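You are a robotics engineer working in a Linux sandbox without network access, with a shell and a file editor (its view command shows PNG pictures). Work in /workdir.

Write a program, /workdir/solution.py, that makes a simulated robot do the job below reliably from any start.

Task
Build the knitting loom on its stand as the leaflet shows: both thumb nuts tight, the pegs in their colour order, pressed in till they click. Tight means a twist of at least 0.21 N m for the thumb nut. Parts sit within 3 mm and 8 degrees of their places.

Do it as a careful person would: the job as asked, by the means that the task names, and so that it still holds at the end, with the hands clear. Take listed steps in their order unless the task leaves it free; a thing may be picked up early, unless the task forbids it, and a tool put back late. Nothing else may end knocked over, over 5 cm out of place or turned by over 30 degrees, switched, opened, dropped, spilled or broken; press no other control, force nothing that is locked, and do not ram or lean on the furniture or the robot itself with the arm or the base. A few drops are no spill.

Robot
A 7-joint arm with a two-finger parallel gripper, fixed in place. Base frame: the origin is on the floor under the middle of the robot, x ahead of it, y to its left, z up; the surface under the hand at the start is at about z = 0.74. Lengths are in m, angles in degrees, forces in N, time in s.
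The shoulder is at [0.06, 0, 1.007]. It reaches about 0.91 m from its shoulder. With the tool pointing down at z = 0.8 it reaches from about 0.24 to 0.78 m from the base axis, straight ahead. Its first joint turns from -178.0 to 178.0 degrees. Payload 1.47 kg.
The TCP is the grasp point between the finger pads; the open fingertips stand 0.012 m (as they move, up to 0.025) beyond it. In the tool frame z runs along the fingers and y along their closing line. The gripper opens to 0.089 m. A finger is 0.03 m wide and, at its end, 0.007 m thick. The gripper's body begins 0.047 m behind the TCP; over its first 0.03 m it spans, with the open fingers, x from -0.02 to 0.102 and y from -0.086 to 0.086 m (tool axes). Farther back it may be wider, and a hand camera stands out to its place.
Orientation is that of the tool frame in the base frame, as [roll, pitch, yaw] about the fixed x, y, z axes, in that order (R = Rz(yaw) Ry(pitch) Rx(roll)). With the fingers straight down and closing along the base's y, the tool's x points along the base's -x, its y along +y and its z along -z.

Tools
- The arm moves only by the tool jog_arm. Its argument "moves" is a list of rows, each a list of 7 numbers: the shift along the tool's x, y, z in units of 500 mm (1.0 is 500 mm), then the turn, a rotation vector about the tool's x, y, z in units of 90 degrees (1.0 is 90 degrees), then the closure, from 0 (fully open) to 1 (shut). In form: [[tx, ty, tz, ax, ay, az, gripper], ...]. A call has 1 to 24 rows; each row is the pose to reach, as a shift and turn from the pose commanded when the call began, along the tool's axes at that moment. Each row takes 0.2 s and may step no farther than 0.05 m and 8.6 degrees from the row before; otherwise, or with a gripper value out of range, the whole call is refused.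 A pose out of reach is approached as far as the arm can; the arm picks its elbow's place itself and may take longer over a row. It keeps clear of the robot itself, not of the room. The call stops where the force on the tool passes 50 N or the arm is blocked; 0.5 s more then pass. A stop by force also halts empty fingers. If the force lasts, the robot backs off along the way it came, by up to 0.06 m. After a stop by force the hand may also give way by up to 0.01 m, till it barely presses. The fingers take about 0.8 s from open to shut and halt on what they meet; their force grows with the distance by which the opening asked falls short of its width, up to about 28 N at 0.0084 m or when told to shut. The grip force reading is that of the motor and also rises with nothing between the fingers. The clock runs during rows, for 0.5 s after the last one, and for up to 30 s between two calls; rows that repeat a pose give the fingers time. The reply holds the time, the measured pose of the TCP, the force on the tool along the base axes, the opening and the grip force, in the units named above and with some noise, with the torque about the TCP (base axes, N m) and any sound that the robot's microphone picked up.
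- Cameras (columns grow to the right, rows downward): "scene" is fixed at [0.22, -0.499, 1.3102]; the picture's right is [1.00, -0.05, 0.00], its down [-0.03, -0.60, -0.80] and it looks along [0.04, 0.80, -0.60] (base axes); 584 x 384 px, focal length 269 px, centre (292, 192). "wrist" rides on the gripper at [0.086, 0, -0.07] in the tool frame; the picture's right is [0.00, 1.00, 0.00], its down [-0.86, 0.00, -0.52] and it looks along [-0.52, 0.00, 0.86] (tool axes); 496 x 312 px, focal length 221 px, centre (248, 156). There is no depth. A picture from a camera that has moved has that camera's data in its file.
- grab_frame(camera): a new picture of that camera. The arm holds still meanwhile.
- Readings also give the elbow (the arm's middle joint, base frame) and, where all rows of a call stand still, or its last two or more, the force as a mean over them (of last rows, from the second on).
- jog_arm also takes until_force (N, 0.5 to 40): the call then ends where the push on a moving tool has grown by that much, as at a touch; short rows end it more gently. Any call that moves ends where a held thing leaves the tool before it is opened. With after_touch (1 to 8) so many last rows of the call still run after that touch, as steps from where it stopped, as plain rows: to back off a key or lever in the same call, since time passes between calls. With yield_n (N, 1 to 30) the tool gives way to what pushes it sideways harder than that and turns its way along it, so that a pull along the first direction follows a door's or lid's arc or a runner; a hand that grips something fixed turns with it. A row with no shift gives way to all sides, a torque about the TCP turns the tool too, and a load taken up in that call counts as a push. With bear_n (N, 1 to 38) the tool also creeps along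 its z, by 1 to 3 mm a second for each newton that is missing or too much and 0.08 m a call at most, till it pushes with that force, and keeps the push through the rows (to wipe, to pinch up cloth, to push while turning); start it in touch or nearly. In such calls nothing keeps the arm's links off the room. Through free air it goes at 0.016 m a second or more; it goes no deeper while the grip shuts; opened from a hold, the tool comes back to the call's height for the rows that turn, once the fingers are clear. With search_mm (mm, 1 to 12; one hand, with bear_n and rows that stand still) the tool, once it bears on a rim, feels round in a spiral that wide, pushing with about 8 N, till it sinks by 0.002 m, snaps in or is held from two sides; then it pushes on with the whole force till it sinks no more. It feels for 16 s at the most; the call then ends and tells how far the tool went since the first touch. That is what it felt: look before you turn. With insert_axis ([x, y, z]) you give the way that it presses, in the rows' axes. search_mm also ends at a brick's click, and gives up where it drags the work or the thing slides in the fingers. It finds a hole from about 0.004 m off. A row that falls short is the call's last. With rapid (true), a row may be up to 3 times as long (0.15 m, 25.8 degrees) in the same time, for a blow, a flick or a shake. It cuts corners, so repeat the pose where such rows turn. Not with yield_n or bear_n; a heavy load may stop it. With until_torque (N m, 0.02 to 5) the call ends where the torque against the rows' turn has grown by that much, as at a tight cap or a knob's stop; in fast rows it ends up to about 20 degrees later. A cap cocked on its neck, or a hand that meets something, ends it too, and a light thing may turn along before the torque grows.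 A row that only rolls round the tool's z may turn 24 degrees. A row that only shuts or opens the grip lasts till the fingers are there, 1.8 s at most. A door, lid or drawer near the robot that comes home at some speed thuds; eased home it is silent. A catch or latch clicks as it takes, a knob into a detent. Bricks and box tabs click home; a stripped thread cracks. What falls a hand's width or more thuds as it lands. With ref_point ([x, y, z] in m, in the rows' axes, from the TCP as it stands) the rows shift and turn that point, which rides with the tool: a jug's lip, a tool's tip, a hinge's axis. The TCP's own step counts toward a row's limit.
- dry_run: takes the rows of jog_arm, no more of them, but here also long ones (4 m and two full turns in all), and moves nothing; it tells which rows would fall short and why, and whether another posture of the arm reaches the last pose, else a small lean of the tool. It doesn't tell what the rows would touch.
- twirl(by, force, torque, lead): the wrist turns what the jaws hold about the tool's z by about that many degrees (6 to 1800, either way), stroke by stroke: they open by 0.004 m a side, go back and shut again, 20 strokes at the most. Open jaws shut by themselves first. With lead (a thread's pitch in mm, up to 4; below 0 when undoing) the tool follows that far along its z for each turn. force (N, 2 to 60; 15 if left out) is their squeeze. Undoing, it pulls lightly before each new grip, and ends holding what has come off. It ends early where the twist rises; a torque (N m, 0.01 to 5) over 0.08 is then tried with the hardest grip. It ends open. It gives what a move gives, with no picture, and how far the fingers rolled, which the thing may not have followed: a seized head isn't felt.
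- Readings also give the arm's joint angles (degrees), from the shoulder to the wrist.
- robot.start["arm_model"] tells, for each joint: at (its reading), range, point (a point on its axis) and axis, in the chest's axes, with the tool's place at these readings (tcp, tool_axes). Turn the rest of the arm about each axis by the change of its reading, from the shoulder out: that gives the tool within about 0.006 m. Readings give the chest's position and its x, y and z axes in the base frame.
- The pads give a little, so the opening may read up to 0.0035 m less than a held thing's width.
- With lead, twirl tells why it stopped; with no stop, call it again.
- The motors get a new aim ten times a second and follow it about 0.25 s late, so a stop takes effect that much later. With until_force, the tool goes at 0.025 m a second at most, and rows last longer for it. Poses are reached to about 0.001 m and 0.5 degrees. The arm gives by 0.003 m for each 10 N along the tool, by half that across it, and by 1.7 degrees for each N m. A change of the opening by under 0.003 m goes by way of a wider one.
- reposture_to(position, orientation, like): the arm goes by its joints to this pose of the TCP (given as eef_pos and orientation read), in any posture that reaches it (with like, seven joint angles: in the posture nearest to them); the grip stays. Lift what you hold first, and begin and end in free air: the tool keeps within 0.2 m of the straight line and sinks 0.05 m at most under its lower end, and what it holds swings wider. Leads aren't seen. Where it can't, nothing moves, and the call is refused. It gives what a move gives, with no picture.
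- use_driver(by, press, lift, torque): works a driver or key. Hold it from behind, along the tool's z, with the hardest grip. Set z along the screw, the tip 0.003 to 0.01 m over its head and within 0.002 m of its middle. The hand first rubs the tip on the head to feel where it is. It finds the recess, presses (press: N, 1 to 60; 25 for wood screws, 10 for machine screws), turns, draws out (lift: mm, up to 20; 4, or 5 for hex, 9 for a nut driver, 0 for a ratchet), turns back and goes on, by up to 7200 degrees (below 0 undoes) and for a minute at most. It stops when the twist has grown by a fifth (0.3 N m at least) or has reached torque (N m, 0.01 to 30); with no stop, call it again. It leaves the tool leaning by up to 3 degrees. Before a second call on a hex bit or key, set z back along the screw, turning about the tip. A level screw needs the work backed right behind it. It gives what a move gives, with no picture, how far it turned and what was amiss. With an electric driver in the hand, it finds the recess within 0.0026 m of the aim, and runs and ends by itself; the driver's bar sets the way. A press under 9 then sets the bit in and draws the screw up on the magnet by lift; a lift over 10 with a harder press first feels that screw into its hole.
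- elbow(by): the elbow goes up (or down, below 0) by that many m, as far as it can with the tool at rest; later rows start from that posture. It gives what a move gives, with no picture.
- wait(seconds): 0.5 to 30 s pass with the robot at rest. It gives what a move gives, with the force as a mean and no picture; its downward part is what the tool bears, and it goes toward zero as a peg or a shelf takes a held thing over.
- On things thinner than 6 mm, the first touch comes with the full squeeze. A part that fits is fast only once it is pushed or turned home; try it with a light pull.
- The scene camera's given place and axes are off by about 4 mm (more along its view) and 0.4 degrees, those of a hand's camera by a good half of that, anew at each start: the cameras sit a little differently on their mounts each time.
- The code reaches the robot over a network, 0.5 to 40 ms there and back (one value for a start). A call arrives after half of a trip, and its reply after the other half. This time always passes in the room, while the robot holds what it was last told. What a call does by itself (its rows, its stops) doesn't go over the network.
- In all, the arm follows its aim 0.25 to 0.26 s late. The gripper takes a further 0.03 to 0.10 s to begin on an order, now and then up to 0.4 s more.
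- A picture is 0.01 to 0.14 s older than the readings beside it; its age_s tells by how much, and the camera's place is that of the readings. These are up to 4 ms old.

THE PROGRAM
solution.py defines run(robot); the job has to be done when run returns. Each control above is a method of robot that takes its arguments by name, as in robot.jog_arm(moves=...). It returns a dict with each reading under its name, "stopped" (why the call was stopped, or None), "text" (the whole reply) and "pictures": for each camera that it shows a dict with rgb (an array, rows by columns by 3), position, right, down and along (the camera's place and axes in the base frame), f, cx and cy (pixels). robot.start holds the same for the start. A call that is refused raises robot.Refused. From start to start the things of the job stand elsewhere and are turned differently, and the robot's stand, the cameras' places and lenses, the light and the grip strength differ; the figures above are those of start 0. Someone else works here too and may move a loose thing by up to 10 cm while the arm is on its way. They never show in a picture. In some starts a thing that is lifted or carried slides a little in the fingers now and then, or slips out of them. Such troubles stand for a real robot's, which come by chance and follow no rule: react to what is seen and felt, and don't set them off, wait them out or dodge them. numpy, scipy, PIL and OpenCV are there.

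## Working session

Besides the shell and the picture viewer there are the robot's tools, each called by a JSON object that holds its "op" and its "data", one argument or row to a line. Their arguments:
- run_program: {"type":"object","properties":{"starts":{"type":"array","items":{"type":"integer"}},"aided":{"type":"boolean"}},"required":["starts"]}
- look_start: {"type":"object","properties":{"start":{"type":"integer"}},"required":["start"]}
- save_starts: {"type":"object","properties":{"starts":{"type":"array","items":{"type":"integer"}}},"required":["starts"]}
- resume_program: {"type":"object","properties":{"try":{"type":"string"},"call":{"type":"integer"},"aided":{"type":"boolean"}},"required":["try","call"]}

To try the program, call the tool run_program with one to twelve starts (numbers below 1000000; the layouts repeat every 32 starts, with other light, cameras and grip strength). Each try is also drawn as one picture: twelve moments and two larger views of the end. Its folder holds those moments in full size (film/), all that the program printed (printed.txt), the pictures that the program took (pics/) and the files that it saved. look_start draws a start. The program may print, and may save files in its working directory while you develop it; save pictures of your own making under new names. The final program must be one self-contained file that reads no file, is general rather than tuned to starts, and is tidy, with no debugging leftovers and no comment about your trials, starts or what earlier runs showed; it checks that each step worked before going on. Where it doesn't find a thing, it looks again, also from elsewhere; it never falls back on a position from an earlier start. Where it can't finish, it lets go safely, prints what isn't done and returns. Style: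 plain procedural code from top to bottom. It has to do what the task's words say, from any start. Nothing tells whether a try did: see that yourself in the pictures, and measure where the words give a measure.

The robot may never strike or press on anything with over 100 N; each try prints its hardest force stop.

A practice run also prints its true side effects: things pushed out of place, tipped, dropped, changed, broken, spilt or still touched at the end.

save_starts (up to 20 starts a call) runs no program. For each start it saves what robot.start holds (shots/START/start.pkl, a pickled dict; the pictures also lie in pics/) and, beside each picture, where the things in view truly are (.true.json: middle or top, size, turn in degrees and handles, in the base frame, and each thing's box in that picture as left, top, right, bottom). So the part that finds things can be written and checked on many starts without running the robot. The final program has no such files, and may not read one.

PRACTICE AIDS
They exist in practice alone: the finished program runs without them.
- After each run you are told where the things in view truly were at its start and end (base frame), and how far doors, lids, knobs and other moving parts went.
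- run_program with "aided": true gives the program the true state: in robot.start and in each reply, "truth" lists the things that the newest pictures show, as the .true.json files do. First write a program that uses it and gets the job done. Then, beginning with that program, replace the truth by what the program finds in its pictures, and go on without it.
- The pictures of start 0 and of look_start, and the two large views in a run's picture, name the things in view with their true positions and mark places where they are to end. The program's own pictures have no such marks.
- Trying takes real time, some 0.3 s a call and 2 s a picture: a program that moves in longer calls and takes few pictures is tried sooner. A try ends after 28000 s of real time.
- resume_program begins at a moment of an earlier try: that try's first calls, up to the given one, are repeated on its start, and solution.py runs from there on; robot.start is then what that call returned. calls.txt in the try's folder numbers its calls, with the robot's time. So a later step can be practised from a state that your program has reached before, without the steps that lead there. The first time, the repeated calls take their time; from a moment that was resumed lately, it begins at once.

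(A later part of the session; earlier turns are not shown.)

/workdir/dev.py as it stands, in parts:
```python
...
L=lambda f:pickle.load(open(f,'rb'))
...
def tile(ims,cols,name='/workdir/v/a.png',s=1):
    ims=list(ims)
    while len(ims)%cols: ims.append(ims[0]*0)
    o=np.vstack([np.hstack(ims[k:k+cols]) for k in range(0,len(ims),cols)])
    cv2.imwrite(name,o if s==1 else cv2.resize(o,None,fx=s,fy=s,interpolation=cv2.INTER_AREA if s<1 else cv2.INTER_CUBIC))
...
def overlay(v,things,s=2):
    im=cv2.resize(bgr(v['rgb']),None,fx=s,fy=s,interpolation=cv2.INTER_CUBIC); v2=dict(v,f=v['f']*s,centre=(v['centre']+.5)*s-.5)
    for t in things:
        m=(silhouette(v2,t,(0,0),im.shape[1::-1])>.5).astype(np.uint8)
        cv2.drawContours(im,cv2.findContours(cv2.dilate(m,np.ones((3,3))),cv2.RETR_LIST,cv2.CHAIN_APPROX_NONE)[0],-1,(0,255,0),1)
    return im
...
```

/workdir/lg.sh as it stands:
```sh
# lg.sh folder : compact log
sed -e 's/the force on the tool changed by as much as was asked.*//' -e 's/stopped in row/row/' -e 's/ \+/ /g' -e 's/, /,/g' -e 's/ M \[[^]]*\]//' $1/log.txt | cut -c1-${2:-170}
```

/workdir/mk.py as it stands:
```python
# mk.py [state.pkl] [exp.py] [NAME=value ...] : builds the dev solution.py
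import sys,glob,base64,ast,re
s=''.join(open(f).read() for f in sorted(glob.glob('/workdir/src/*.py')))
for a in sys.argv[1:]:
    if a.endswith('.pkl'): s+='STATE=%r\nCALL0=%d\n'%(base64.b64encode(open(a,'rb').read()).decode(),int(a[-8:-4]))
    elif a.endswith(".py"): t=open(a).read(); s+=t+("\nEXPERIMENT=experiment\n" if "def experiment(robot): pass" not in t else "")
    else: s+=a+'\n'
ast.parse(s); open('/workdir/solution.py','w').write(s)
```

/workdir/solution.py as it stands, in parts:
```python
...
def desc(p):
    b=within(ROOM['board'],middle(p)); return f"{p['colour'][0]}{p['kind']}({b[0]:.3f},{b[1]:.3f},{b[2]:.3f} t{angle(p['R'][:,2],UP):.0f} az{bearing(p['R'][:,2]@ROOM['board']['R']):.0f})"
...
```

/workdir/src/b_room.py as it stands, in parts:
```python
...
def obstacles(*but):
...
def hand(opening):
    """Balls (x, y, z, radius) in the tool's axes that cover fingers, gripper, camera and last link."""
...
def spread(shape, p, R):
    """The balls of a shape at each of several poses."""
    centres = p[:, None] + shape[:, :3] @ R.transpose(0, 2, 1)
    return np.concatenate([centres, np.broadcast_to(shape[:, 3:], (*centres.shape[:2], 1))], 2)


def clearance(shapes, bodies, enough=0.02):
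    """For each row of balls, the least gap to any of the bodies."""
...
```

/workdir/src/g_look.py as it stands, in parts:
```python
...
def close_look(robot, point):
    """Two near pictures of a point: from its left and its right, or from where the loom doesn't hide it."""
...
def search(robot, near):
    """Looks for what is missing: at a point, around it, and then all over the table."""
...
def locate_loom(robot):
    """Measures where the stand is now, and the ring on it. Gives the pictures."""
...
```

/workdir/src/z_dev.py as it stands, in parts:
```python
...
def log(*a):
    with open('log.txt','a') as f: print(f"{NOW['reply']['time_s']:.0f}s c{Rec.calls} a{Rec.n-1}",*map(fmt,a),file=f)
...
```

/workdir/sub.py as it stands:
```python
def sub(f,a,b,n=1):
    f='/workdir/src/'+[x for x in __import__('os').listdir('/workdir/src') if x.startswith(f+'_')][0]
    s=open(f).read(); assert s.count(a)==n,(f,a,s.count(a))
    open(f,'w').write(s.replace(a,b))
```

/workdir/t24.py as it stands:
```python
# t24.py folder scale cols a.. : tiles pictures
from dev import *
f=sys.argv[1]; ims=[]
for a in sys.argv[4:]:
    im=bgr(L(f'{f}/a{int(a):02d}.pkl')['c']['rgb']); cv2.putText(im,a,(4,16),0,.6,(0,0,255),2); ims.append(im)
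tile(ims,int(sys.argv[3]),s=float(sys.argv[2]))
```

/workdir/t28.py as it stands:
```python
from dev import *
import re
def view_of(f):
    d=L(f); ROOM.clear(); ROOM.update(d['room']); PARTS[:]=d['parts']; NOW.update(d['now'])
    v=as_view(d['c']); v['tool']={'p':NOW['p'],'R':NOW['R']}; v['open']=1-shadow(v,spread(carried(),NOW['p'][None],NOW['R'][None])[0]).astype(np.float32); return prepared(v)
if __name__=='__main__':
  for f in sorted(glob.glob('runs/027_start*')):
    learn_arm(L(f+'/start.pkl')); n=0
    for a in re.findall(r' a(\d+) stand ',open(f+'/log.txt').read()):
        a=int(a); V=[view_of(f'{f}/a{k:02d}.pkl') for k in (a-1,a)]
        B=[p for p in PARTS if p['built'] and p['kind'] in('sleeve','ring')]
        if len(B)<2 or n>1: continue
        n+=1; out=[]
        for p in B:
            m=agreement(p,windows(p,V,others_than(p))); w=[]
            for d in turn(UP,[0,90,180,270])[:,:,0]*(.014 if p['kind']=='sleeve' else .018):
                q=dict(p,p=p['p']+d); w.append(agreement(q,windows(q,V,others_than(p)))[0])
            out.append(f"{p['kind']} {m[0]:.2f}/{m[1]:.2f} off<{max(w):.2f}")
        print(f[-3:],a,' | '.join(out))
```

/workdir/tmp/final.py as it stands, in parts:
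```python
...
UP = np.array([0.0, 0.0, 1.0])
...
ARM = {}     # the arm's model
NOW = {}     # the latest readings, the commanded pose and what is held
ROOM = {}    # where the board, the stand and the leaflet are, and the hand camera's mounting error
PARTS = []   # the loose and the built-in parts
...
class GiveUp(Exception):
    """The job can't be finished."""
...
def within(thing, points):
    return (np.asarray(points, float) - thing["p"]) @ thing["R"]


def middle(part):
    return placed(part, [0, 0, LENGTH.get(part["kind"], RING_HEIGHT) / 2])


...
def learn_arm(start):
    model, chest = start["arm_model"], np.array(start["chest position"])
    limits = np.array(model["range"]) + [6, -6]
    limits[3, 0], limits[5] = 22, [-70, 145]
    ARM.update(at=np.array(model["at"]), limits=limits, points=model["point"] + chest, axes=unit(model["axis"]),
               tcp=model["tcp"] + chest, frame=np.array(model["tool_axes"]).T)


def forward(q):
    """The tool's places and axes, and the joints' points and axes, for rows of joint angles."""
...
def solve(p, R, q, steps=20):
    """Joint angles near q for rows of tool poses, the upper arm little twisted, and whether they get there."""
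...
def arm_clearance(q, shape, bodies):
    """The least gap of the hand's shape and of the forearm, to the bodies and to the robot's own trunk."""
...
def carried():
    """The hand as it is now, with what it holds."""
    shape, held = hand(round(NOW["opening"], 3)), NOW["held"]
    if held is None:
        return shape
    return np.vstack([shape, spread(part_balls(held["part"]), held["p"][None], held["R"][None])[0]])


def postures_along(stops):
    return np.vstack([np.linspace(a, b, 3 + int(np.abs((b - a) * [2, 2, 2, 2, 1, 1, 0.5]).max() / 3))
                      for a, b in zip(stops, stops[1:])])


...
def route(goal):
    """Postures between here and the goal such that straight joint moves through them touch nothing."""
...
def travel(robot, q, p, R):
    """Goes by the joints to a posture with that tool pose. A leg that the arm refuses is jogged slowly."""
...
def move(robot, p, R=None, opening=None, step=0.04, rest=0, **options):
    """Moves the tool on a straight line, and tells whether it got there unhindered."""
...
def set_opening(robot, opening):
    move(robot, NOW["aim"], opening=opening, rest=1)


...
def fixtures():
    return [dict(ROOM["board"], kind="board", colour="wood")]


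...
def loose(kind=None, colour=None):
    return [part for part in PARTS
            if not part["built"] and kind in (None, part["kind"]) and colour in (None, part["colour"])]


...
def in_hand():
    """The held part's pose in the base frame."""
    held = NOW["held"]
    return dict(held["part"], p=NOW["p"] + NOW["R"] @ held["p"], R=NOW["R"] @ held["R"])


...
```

View /workdir/v/a.png

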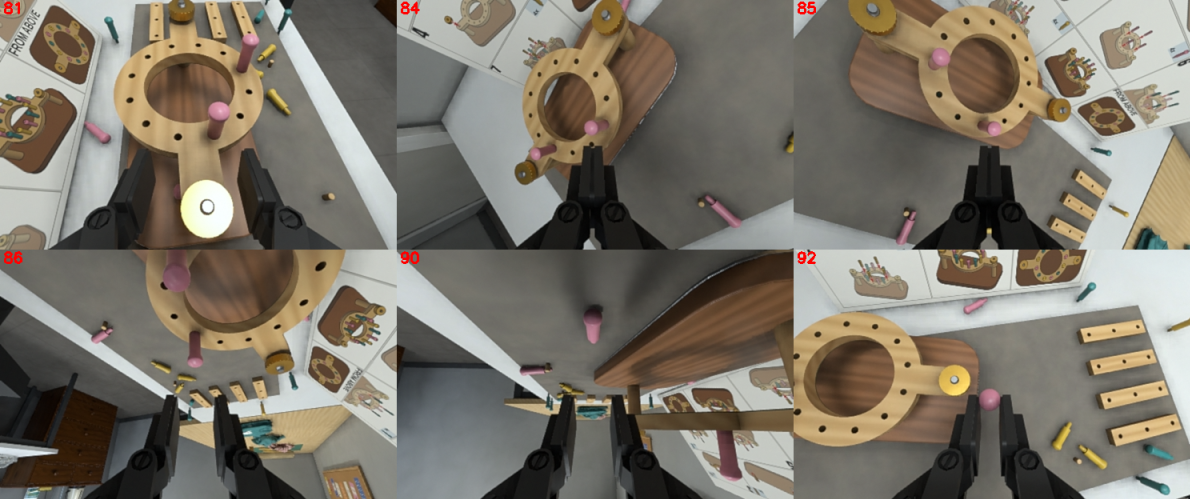

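```bash
cd /workdir && sh lg.sh runs/038_start307 150 | grep -B4 -A3 "stopped on its"; sh lg.sh runs/038_start301 150 | grep -B4 -A5 "can't be put"; for n in 288 290 296 298 301 307 313 315 318; do echo == $n; sh lg.sh runs/038_start$n 130 | awk '/INJECT/{f=1} f' | grep -E "INJECT|PUSH|NOWAY|gone|blocked|MOVE.*,0.03[0-9] t[89]|MOVE.*,0.[01][0-9][0-9] t[2-7][0-9] .*lean" | cut -d' ' -f3- | sed -e 's/-> .*//' ; done; python3 t24.py runs/038_start302 0.8 3 100 101 102
```

```text
853s c378 a59 MOVE tpeg(0.181,-0.137,0.015 t85 az104) lean 45 w 14 open 24 -> tpeg(-0.037,0.089,0.109 t0 az-70) built 142 real 1333
861s c383 a60 confirm tpeg(0.181,-0.137,0.015 t85 az104) [ 0.21 0.12 -0. ] 0.33 0.89 0.94
868s c389 a60 at [ 0.3 -0. 0.5] F [0.0,0.3,0.1] w 23.5
869s c390 a60 shut [ 0.3 -0. 0.5] F [0.6,0.0,-0.3] w 14.1
872s c392 a60 TROUBLE the arm was stopped on its way
880s c401 a62 search 0 2 17
880s c401 a62 MOVE tpeg(0.177,-0.186,0.006 t86 az84) lean 30 w 14 open 24 -> tpeg(-0.037,0.089,0.109 t0 az-70) built 139 real 1362
888s c406 a63 confirm tpeg(0.177,-0.186,0.006 t86 az84) [-0.24 -0.17 -0. ] 0.11 0.89 0.95
510s c254 a49 MOVE ynut(-0.024,-0.147,0.012 t50 az-84) lean 45 w 28 open 38 -> ynut(-0.260,-0.030,0.016 t0 az0) rest 179 real 869
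520s c258 a50 confirm ynut(-0.024,-0.147,0.012 t50 az-84) [0.24 0.04 0. ] 0.13 0.92 0.83
525s c260 a50 at [ 0.4 -0.3 -0.3] F [0.0,-0.8,-0.5] w 38.0
526s c261 a50 shut [ 0.3 -0.2 -0.2] F [0.0,-0.5,0.7] w 25.5
527s c262 a50 TROUBLE the nut can't be put there in this grip
544s c273 a52 search 0 2 17
553s c280 a54 stand [-0.41 -0.41 0. ] -0.16 0.98 0.80
553s c280 a54 ring 18 [ 0.55 0.48 -0.2 ] 0.16
553s c280 a54 inspect wsleeve(-0.104,0.047,0.054 t0 az-24) 0.27 0.01
553s c280 a54 inspect wsleeve(0.106,0.049,0.054 t0 az-24) 0.00 0.00
== 288
a61 INJECT ppeg(-0.051,0.037,0.164 t0 az166)
a67 INJECT ppeg(-0.036,0.023,0.168 t16 az-95)
a72 PUSH ppeg(0.022,0.023,0.050 t178 az-41) [-41.11 -47.74 0. ] 60 real 1567
a77 MOVE ppeg(-0.003,0.004,0.034 t89 az38) lean -150 w 11 open 19 
a99 INJECT ypeg(0.069,0.014,0.177 t0 az-154)
a105 INJECT ypeg(-0.008,-0.000,0.166 t1 az116)
a115 INJECT ypeg(-0.013,-0.002,0.205 t0 az137)
a121 MOVE ypeg(0.038,0.147,0.021 t31 az-146) lean 30 w 14 open 24 
a122 gone ypeg(0.038,0.147,0.021 t31 az-146) 0.23 0.87
a136 PUSH ypeg(0.043,0.169,0.006 t87 az-85) [73.75 0. 0. ] 0 real 3100
== 290
a48 INJECT ppeg(0.135,0.008,0.141 t0 az-27)
a78 INJECT ppeg(0.028,-0.002,0.163 t0 az-106)
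a84 INJECT ppeg(0.045,0.037,0.174 t1 az-55)
a90 INJECT ppeg(0.057,0.158,0.170 t35 az38)
a107 INJECT ppeg(-0.109,0.019,0.151 t35 az-177)
a112 PUSH ppeg(-0.006,0.004,0.033 t87 az176) [ 37.65 -37.65 0. ] 60 real 2771
a115 PUSH ppeg(-0.005,0.004,0.033 t89 az175) [-37.84 -37.84 0. ] 60 real 3728
a116 gone ypeg(0.063,0.168,0.024 t0 az151) 0.05 0.89
a118 PUSH ppeg(-0.005,0.004,0.033 t89 az175) [-37.84 -37.84 0. ] 60 real 4028
a121 MOVE ppeg(-0.011,-0.006,0.033 t90 az72) lean -135 w 11 open 19 
a127 PUSH ppeg(0.001,0.033,0.034 t84 az138) [-34.13 -38.42 0. ] 75 real 4247
a130 PUSH ppeg(0.026,0.153,0.006 t88 az-18) [ 0. 25.27 0. ] 38 real 4316
a133 PUSH ppeg(0.000,0.034,0.034 t83 az137) [-36.24 -36.24 0. ] 75 real 4433
a136 PUSH ppeg(0.026,0.158,0.006 t86 az-18) [ 0. 25.06 0. ] 45 real 4513
== 296
a50 INJECT ppeg(0.017,-0.004,0.165 t0 az-15)
a56 INJECT ppeg(0.027,0.003,0.159 t8 az54)
a74 INJECT ypeg(0.074,0.023,0.158 t0 az119)
a80 INJECT ypeg(0.057,0.036,0.173 t0 az120)
a90 INJECT ypeg(0.025,-0.016,0.211 t10 az-33)
a95 MOVE ypeg(0.095,-0.038,0.024 t55 az83) lean 60 w 14 open 24 
a106 MOVE ypeg(0.061,0.007,0.034 t88 az-126) lean 90 w 47 open 52 
a112 NOWAY ypeg(0.003,0.043,0.034 t84 az-172) 1107s
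a115 NOWAY ypeg(0.003,0.043,0.034 t84 az-173) 455s
== 298
a62 INJECT ppeg(0.190,0.040,0.144 t0 az75)
a71 MOVE ppeg(0.193,-0.153,0.011 t69 az82) lean -45 w 14 open 24 
a72 INJECT ppeg(-0.012,0.102,0.164 t0 az-133)
a81 PUSH ppeg(0.251,0.014,0.016 t85 az170) [53.22 -0. 0. ] 0 real 1453
a91 INJECT tpeg(0.050,-0.055,0.204 t0 az-83)
a102 MOVE tpeg(0.148,0.039,0.024 t54 az-178) lean 60 w 14 open 24 
a105 MOVE tpeg(0.145,0.038,0.024 t54 az-176) lean 60 w 14 open 24 
a106 INJECT tpeg(0.071,0.018,0.131 t21 az-179)
a125 MOVE tpeg(-0.200,-0.069,0.017 t79 az-161) lean -45 w 14 open 24 
a131 PUSH tpeg(-0.140,-0.009,0.015 t87 az158) [ 23.05 -23.05 0. ] 0 real 2399
a141 INJECT ypeg(0.074,0.064,0.182 t3 az104)
a158 NOWAY ypeg(0.072,0.168,0.007 t82 az-171) 484s
a160 NOWAY ypeg(0.075,0.162,0.018 t46 az-140) 200s
== 301
a70 INJECT ppeg(0.089,0.005,0.152 t0 az-21)
a81 MOVE ppeg(0.107,0.015,0.035 t94 az31) lean 90 w 47 open 57 
a87 PUSH ppeg(0.080,0.034,0.034 t89 az-24) [34.85 -0. 0. ] 60 real 1872
a90 NOWAY ppeg(0.085,0.043,0.034 t84 az-36) 740s
a94 NOWAY ppeg(0.085,0.044,0.034 t90 az-34) 797s
== 307
a63 INJECT tpeg(-0.034,0.046,0.192 t1 az113)
a75 INJECT tpeg(-0.036,0.090,0.164 t0 az59)
a89 NOWAY tpeg(0.052,0.075,0.034 t92 az13) 745s
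a95 NOWAY tpeg(0.053,0.076,0.034 t84 az13) 765s
== 313
a56 INJECT ppeg(0.010,0.043,0.195 t0 az-133)
a60 INJECT ppeg(0.017,-0.003,0.163 t0 az-167)
a66 INJECT ppeg(0.063,-0.050,0.107 t40 az171)
a72 INJECT ppeg(0.016,-0.002,0.165 t0 az22)
a83 PUSH ppeg(0.029,0.111,0.033 t86 az-88) [ 22.16 -22.16 0. ] 60 real 1659
a86 NOWAY ppeg(0.013,0.099,0.042 t121 az153) 615s
a88 NOWAY ppeg(0.018,0.109,0.033 t88 az-170) 721s
== 315
a54 INJECT ppeg(-0.001,-0.050,0.158 t38 az3)
a58 gone ypeg(0.065,-0.059,0.016 t89 az-162) 0.00 0.91
a65 INJECT ppeg(-0.052,0.037,0.164 t0 az74)
a85 INJECT ppeg(-0.084,0.072,0.167 t19 az129)
a133 PUSH ppeg(-0.077,0.082,0.038 t66 az13) [32.27 32.27 0. ] 60 real 2514
a138 NOWAY ppeg(-0.074,0.082,0.033 t89 az8) 904s
a146 PUSH ppeg(-0.076,0.082,0.038 t66 az7) [34.43 34.43 0. ] 30 real 3783
a220 NOWAY ppeg(-0.076,0.082,0.037 t70 az4) 141s
a228 NOWAY ppeg(-0.073,0.082,0.038 t105 az8) 174s
== 318
a72 INJECT tpeg(0.047,-0.004,0.175 t9 az155)
a78 INJECT tpeg(0.023,0.076,0.196 t14 az48)
a88 INJECT tpeg(0.041,0.012,0.165 t0 az-17)
a95 NOWAY tpeg(0.001,0.063,0.034 t81 az-151) 734s
a97 NOWAY tpeg(-0.001,0.062,0.037 t69 az-145) 680s
```

View /workdir/v/a.png

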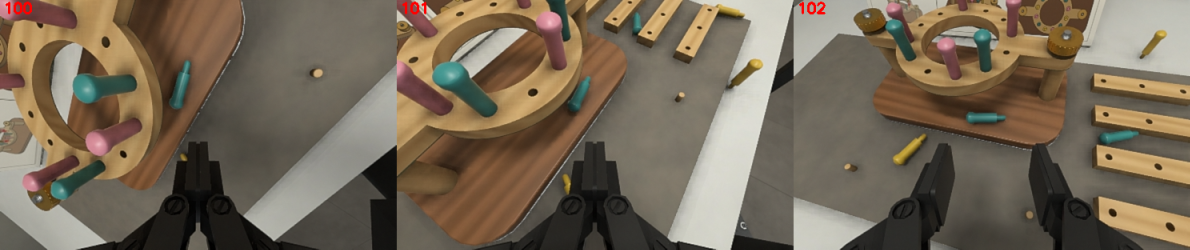

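```bash
cd /workdir && cat > t47.py <<'E'
from dev import *
import re
for f in sorted(glob.glob('runs/0[23][0-9]_start*')):
    if f<'runs/027': continue
    try: Ls=open(f+'/log.txt').read().split('\n')
    except: continue
    C={int(l.split()[0]):(float(l.split()[1]),l.split()[3]) for l in open(f+'/calls.txt') if l[0].isdigit()}
    for i,l in enumerate(Ls):
        if "isn't in the grip" in l or 'stopped on its' in l:
            m=next(k for k in range(i,-1,-1) if ' MOVE ' in Ls[k] or ' PUSH ' in Ls[k])
            if 'PUSH' in Ls[m] or any('INJECT' in x for x in Ls[m:i]): continue
            sh=[x for x in Ls[m:i] if ' shut ' in x]
            if not sh: continue
            c0=int(sh[0].split()[1][1:]); c1=int(l.split()[1][1:])
            print(f[5:],re.search(r'MOVE (\w+\([^ ]*)',Ls[m]).group(1),'w',sh[0].split(' w ')[1][:4],' '.join(f'{C[c][1][:3]}{C[c][0]-C[c0][0]:.1f}' for c in range(c0+1,c1+1)))
E
python3 t47.py; cat runs/0[23][0-9]_start*/log.txt | grep -c " shut "
```

```text
027_start128 wring(-0.307,-0.044,0.016 w 30.6 jog1.3
027_start128 tpeg(0.301,0.031,0.016 w 36.5 
027_start138 ynut(-0.162,-0.042,0.016 w 0.0 
027_start153 ynut(-0.121,-0.154,0.014 w 25.6 jog1.3
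029_start164 wring(-0.280,-0.018,0.016 w 30.6 jog1.2 rep2.9 rep3.6
029_start164 wring(-0.223,0.025,0.016 w 30.5 jog1.4
029_start165 tpeg(0.420,-0.110,0.007 w 0.0 
029_start191 ynut(0.182,-0.128,0.016 w 0.2 
035_start194 tpeg(0.165,0.056,0.016 w 13.9 rep2.9 rep6.5 rep9.1 wai10.1 gra10.2 jog11.6
035_start207 ynut(0.051,-0.118,0.016 w 27.0 jog1.2
035_start207 ynut(0.050,-0.118,0.016 w 25.4 jog1.3 rep2.5
035_start212 ppeg(0.293,-0.109,0.016 w 14.2 jog1.1
036_start194 tpeg(-0.220,0.069,0.016 w 13.9 jog1.3
036_start195 ypeg(0.194,0.129,0.015 w 11.2 rep1.5 rep2.8 jog4.7
036_start218 wring(-0.233,0.005,0.016 w 30.6 jog1.1
036_start218 ypeg(0.151,-0.106,0.016 w 13.8 jog1.2 rep3.6
036_start221 wring(-0.303,0.007,0.016 w 30.3 jog1.1 rep2.3
036_start221 ypeg(0.278,-0.019,0.035 w 0.0 
036_start221 ypeg(0.288,0.015,0.025 w 0.2 
036_start254 tpeg(-0.201,-0.069,0.015 w 0.1 
037_start195 ynut(0.074,-0.109,0.016 w 28.1 jog1.1
037_start261 ypeg(0.182,0.007,0.016 w 47.1 jog1.3 rep4.1 rep9.3 rep10.2 wai11.2 gra11.2
037_start271 ynut(-0.237,0.066,0.016 w 25.6 jog1.9 rep3.0 rep4.2 wai5.3 gra5.3
037_start285 ynut(0.319,0.033,0.012 w 25.5 jog1.1 rep2.5 rep3.9 rep5.4 rep6.4 wai7.4 gra7.4
038_start288 wring(-0.307,-0.044,0.016 w 30.4 jog1.1
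038_start288 tpeg(0.301,0.031,0.016 w 37.0 
038_start290 ppeg(-0.009,-0.067,0.016 w 0.1 
1458Traceback (most recent call last):
  File "/workdir/t47.py", line 7, in <module>
    C={int(l.split()[0]):(float(l.split()[1]),l.split()[3]) for l in open(f+'/calls.txt') if l[0].isdigit()}
                                                                     ~~~~^^^^^^^^^^^^^^^^
FileNotFoundError: [Errno 2] No such file or directory: 'runs/038_start291/calls.txt'
```

```bash
cd /workdir && sed -n '638,654p' runs/038_start302/calls.txt | tr '\n' ';'; sed -n '456,470p' runs/038_start306/calls.txt | tr '\n' ';'; cat > t48.py <<'E'
from t28 import *
ims=[]
for f,As in (('runs/038_start302',(102,103,104)),('runs/038_start306',(80,81,82))):
    learn_arm(L(f+'/start.pkl'))
    for a in As:
        v=view_of(f'{f}/a{a}.pkl'); d=L(f'{f}/a{a}.pkl')
        ims.append(overlay(v,[p for p in PARTS if p['kind']!='ring']+[dict(ROOM['stand'],kind='stand top')],1))
        print(f[-3:],a,NOW['q'].round(),within(ROOM['board'],NOW['p']).round(3),round(NOW['opening'],3),[ (within(ROOM['board'],t['centre']).round(3)) for t in d['truth'] if t['name'] in('loom stand','loom ring')], 'clear shut',arm_clearance(NOW['q'][None],hand(0.0),obstacles()).round(4),'open',arm_clearance(NOW['q'][None],carried(),obstacles()).round(4))
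tile(ims,3,s=.9)
E
python3 t48.py
```

```text
638 1301.6 s grab_frame;639 1313.4 s jog_arm;640 1314.9 s reposture_to;641 1317.6 s reposture_to;642 1319.8 s reposture_to;643 1320.8 s wait;644 1320.8 s grab_frame;645 1322.5 s jog_arm;646 1324.6 s reposture_to;647 1326.9 s reposture_to;648 1328.0 s reposture_to;649 1329.0 s wait;650 1329.0 s grab_frame;651 1330.7 s reposture_to;652 1334.1 s reposture_to;653 1335.2 s wait;654 1335.2 s grab_frame;456 1024.0 s wait;457 1024.0 s grab_frame;458 1039.1 s jog_arm;459 1042.3 s reposture_to;460 1044.3 s reposture_to;461 1045.3 s wait;462 1045.3 s grab_frame;463 1046.8 s jog_arm;464 1049.1 s reposture_to;465 1050.7 s reposture_to;466 1053.8 s reposture_to;467 1056.9 s reposture_to;468 1057.9 s wait;469 1057.9 s grab_frame;470 1059.2 s reposture_to;302 102 [ 17.  25.  23. 168. -15. -68. -10.] [ 0.06  -0.081  0.108] 0.052 [array([-0.006,  0.062,  0.089])] clear shut [-0.0171] open [-0.0171]
302 103 [  19.   14.    9.  138.   83.   50. -128.] [ 0.092 -0.035  0.083] 0.0 [array([0.035, 0.04 , 0.089])] clear shut [0.02] open [0.02]
302 104 [ 46.  10.   9. 164.   7. -40. -76.] [ 0.038 -0.061  0.096] 0.0 [array([0.035, 0.041, 0.089])] clear shut [0.02] open [0.02]
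306 80 [ 37.  14.  -1. 154.  -6. -44. -14.] [-0.101 -0.039  0.148] 0.0 [array([0.002, 0.05 , 0.089]), array([0.001, 0.05 , 0.061])] clear shut [0.02] open [0.02]
306 81 [ 64.  52.  -9.  73. -48.  86. 125.] [-0.095  0.055  0.114] 0.057 [array([0.002, 0.05 , 0.089]), array([0.001, 0.05 , 0.061])] clear shut [-0.0069] open [0.008]
306 82 [  50.   16.   -6.  136. -152.   32. -141.] [-0.101 -0.019  0.083] 0.0 [array([-0.133,  0.105,  0.089]), array([-0.134,  0.104,  0.061])] clear shut [0.02] open [0.02]
```

View /workdir/v/a.png

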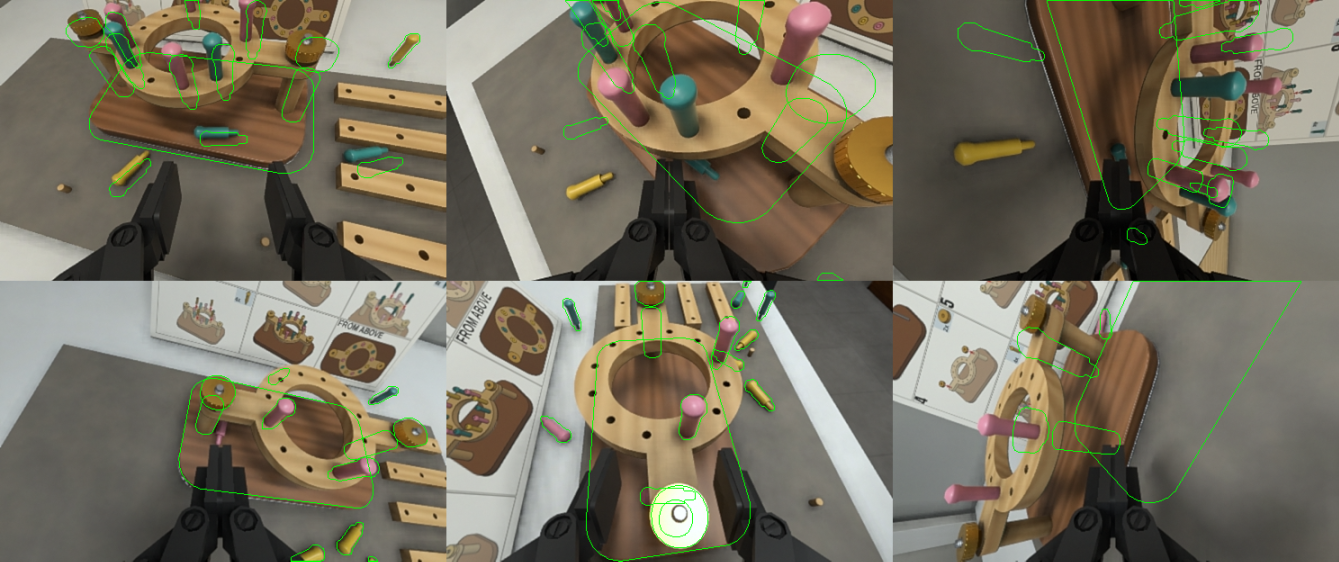

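```bash
cd /workdir && export OMP_NUM_THREADS=1; cat > t49.py <<'E'
from dev import *
n=0
for f in sorted(glob.glob('runs/03[67]_start*'))+['runs/038_start302']:
    learn_arm(L(f+'/start.pkl')); out=[]
    for g in sorted(glob.glob(f+'/a*.pkl')):
        d=L(g); ROOM.clear(); ROOM.update(d['room']); PARTS[:]=d['parts']; NOW.update(d['now']); n+=1
        B=obstacles(NOW['held'] and NOW['held']['part']); q=NOW['q'][None]
        c=arm_clearance(q,carried(),B)[0]
        if c<0.005:
            t=arm_clearance(q,carried(),[])[0]; h=clearance(spread(carried(),NOW['p'][None],NOW['R'][None]),B)[0]
            out.append(f"{g.split('/')[-1][:-4]}{'H' if NOW['held'] else ''}:{c*1000:.0f}(trunk{t*1000:.0f} hand{h*1000:.0f} q4={NOW['q'][3]:.0f})")
    print(f[5:],*out)
print(n, ARM['limits'].T)
E
python3 t49.py
```

```text
036_start194 a66:4(trunk20 hand5 q4=67)
036_start195
036_start214
036_start215
036_start216
036_start218
036_start219
036_start221
036_start229
036_start236
036_start249
036_start254
037_start195
037_start214
037_start257
037_start260
037_start261
037_start262
037_start265
037_start267
037_start268
037_start271
037_start273
037_start285
038_start302 a102:-17(trunk-17 hand20 q4=168)
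2684 [[-169. -110. -169.   22. -169.  -70. -169.]
 [ 169.  112.  169.  175.  169.  145.  169.]]
```

```bash
cd /workdir && python3 - <<'E'
from sub import sub
sub('c','''        if arm_clearance(postures_along(stops), shape, bodies).min() >= needed:
''','''        path = postures_along(stops)
        under_way = np.linalg.norm(forward(path)[0] - NOW["p"], axis=1) > 0.05
        if (arm_clearance(path, shape, bodies) >= np.where(under_way, max(needed, 0.002), needed)).all():
''')
sub('c','''def servo(robot, p):''','''def shut_if_free(robot):
    """Shuts the empty fingers, so that they hide less from the camera, unless they might meet something."""
    gaps = [arm_clearance(NOW["q"][None], hand(round(share * NOW["opening"], 3)), obstacles()) for share in (0, 0.5)]
    if NOW["opening"] > 0.005 and np.min(gaps) > 0.008:
        set_opening(robot, 0.0)


def servo(robot, p):''')
sub('h','''    fine &= also & (np.abs(high - low).max(1) < 45) & (arm_clearance(low, hand(0.02)[-8:], bodies) > 0.008)
''','''    fine &= also & (np.abs(high - low).max(1) < 45) & wrist_free(low, bodies) & wrist_free(high, bodies)
''')
sub('h','''        for end in (p[k], p[k] + shift[k]):
            there, reached = solve(end, R[k], q, 10)
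            fine &= reached & (np.abs(there - q).max(1) < 60) & (arm_clearance(there, shape[-8:], bodies) > 0.008)
''','''        fine &= wrist_free(q, bodies)
        for end in (p[k], p[k] + shift[k]):
            there, reached = solve(end, R[k], q, 10)
            fine &= reached & (np.abs(there - q).max(1) < 60) & wrist_free(there, bodies)
''')
sub('h','''def stances(part, options''','''def wrist_free(q, bodies):
    """In which of some postures the camera, the wrist and the forearm have room."""
    return arm_clearance(q, hand(0.0)[-8:], bodies) > 0.008


def stances(part, options''')
sub('f','''    top = [dict(ROOM["stand"], kind="stand top", colour=part["colour"])] * int(middle(part)[2] < ROOM["stand"]["p"][2])
    return fixtures() + top + [other for other in PARTS if other is not part]
''','''    height, others = middle(part)[2], [other for other in PARTS if other is not part]
    over = [other for other in others if other["built"] and other["p"][2] > height + 0.02]
    over += [dict(ROOM["stand"], kind="stand top")] * int(height < ROOM["stand"]["p"][2])
    return fixtures() + others + [dict(thing, colour=part["colour"]) for thing in over]
''')
sub('g','''        if NOW["opening"] > 0.005:
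            set_opening(robot, 0.0)
        if stage == 0:
            views += close_look(robot, near)
''','''        shut_if_free(robot)
        if stage == 0:
            if any(part["built"] for part in PARTS) and np.linalg.norm(near - ROOM["stand"]["p"]) < 0.2:
                views += locate_loom(robot)
                shut_if_free(robot)
            views += close_look(robot, near)
''')
sub('j','''    if action is None:
        ROOM["failed"] = []
''','''    if action is None:
        NOW["stuck"] += 1
        if NOW["stuck"] > 3:
            raise GiveUp(f"a {colour} {kind} lies where the fingers can't get at it")
        ROOM["failed"] = []
''')
sub('j','for _ in range(150):','for _ in range(90):')
sub('j','known=0, target=None)','known=0, stuck=0, target=None)')
E
python3 final.py tmp/final.py | grep -v "^shadows"; sed -n '/^def search/,/^def move_loom/p' src/g_look.py
```

```text
2173 lines
def search(robot, near):
    """Looks for what is missing: at a point, around it, and then all over the table."""
    views, area = NOW.pop("doubting", []), work_area(0.1)
    for stage in range(0 if near is not None else 2, 4):
        if all_known():
            return
        shut_if_free(robot)
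        if stage == 0:
            if any(part["built"] for part in PARTS) and np.linalg.norm(near - ROOM["stand"]["p"]) < 0.2:
                views += locate_loom(robot)
                shut_if_free(robot)
            views += close_look(robot, near)
        elif stage == 1:
            cover(robot, views, area[np.linalg.norm((area - near)[:, :2], axis=1) < 0.13], 6)
        elif stage == 2:
            views = sweep(robot, 0.02 * UP - 0.02 * outward(ROOM["board"]["p"]))
        else:
            cover(robot, views, area, 10)
        review(views)
        identify(robot, views)
        log("search", stage, len(views), len(PARTS)) #dev


def move_loom(stand):
```

```bash
cd /workdir && cat > e6.py <<'E'
def experiment(robot): pass
_approach=approach; RNG=[]; DROPS={}
def approach(robot,stance):
    if not RNG: RNG.append(np.random.default_rng(int(abs(robot.start['pictures']['scene']['position'][0])*1e4+robot.start['pictures']['wrist']['f']*100)))
    rng=RNG[0]; kind=NOW['held'] and NOW['held']['part']['kind']
    if kind and np.linalg.norm((stance['p']-ROOM['stand']['p'])[:2])<0.14 and stance['p'][2]>0.84 and kind not in DROPS and rng.random()<{'ring':.75,'nut':.6,'sleeve':.5,'peg':.15}[kind]:
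        DROPS[kind]=1
        path=postures_along([NOW['q'],*route(stance['q'])]); q=path[min(int(rng.uniform(0.35,1.05)*len(path)),len(path)-1)]
        p,R=forward(q[None])[:2]; travel(robot,q,p[0],R[0])
        log('INJECT',desc(in_hand())); set_opening(robot,0.07); move(robot,NOW['aim']+0.02*UP); set_opening(robot,0.0)
    _approach(robot,stance)
_plan_step=plan_step; NOWAY=[0]
def plan_step(kind,colour):
    t=time.time(); a=_plan_step(kind,colour); NOWAY[0]=0 if a else NOWAY[0]+1
    if not a: log('NOWAY',*[desc(p) for p in loose(kind,colour)],f'{time.time()-t:.0f}s')
    if NOWAY[0]>=2: raise GiveUp('dev no way')
    return a
E
python3 mk.py e6.py MAXREAL=3800 MAXTROUBLE=12
```

```text
(no output)
```

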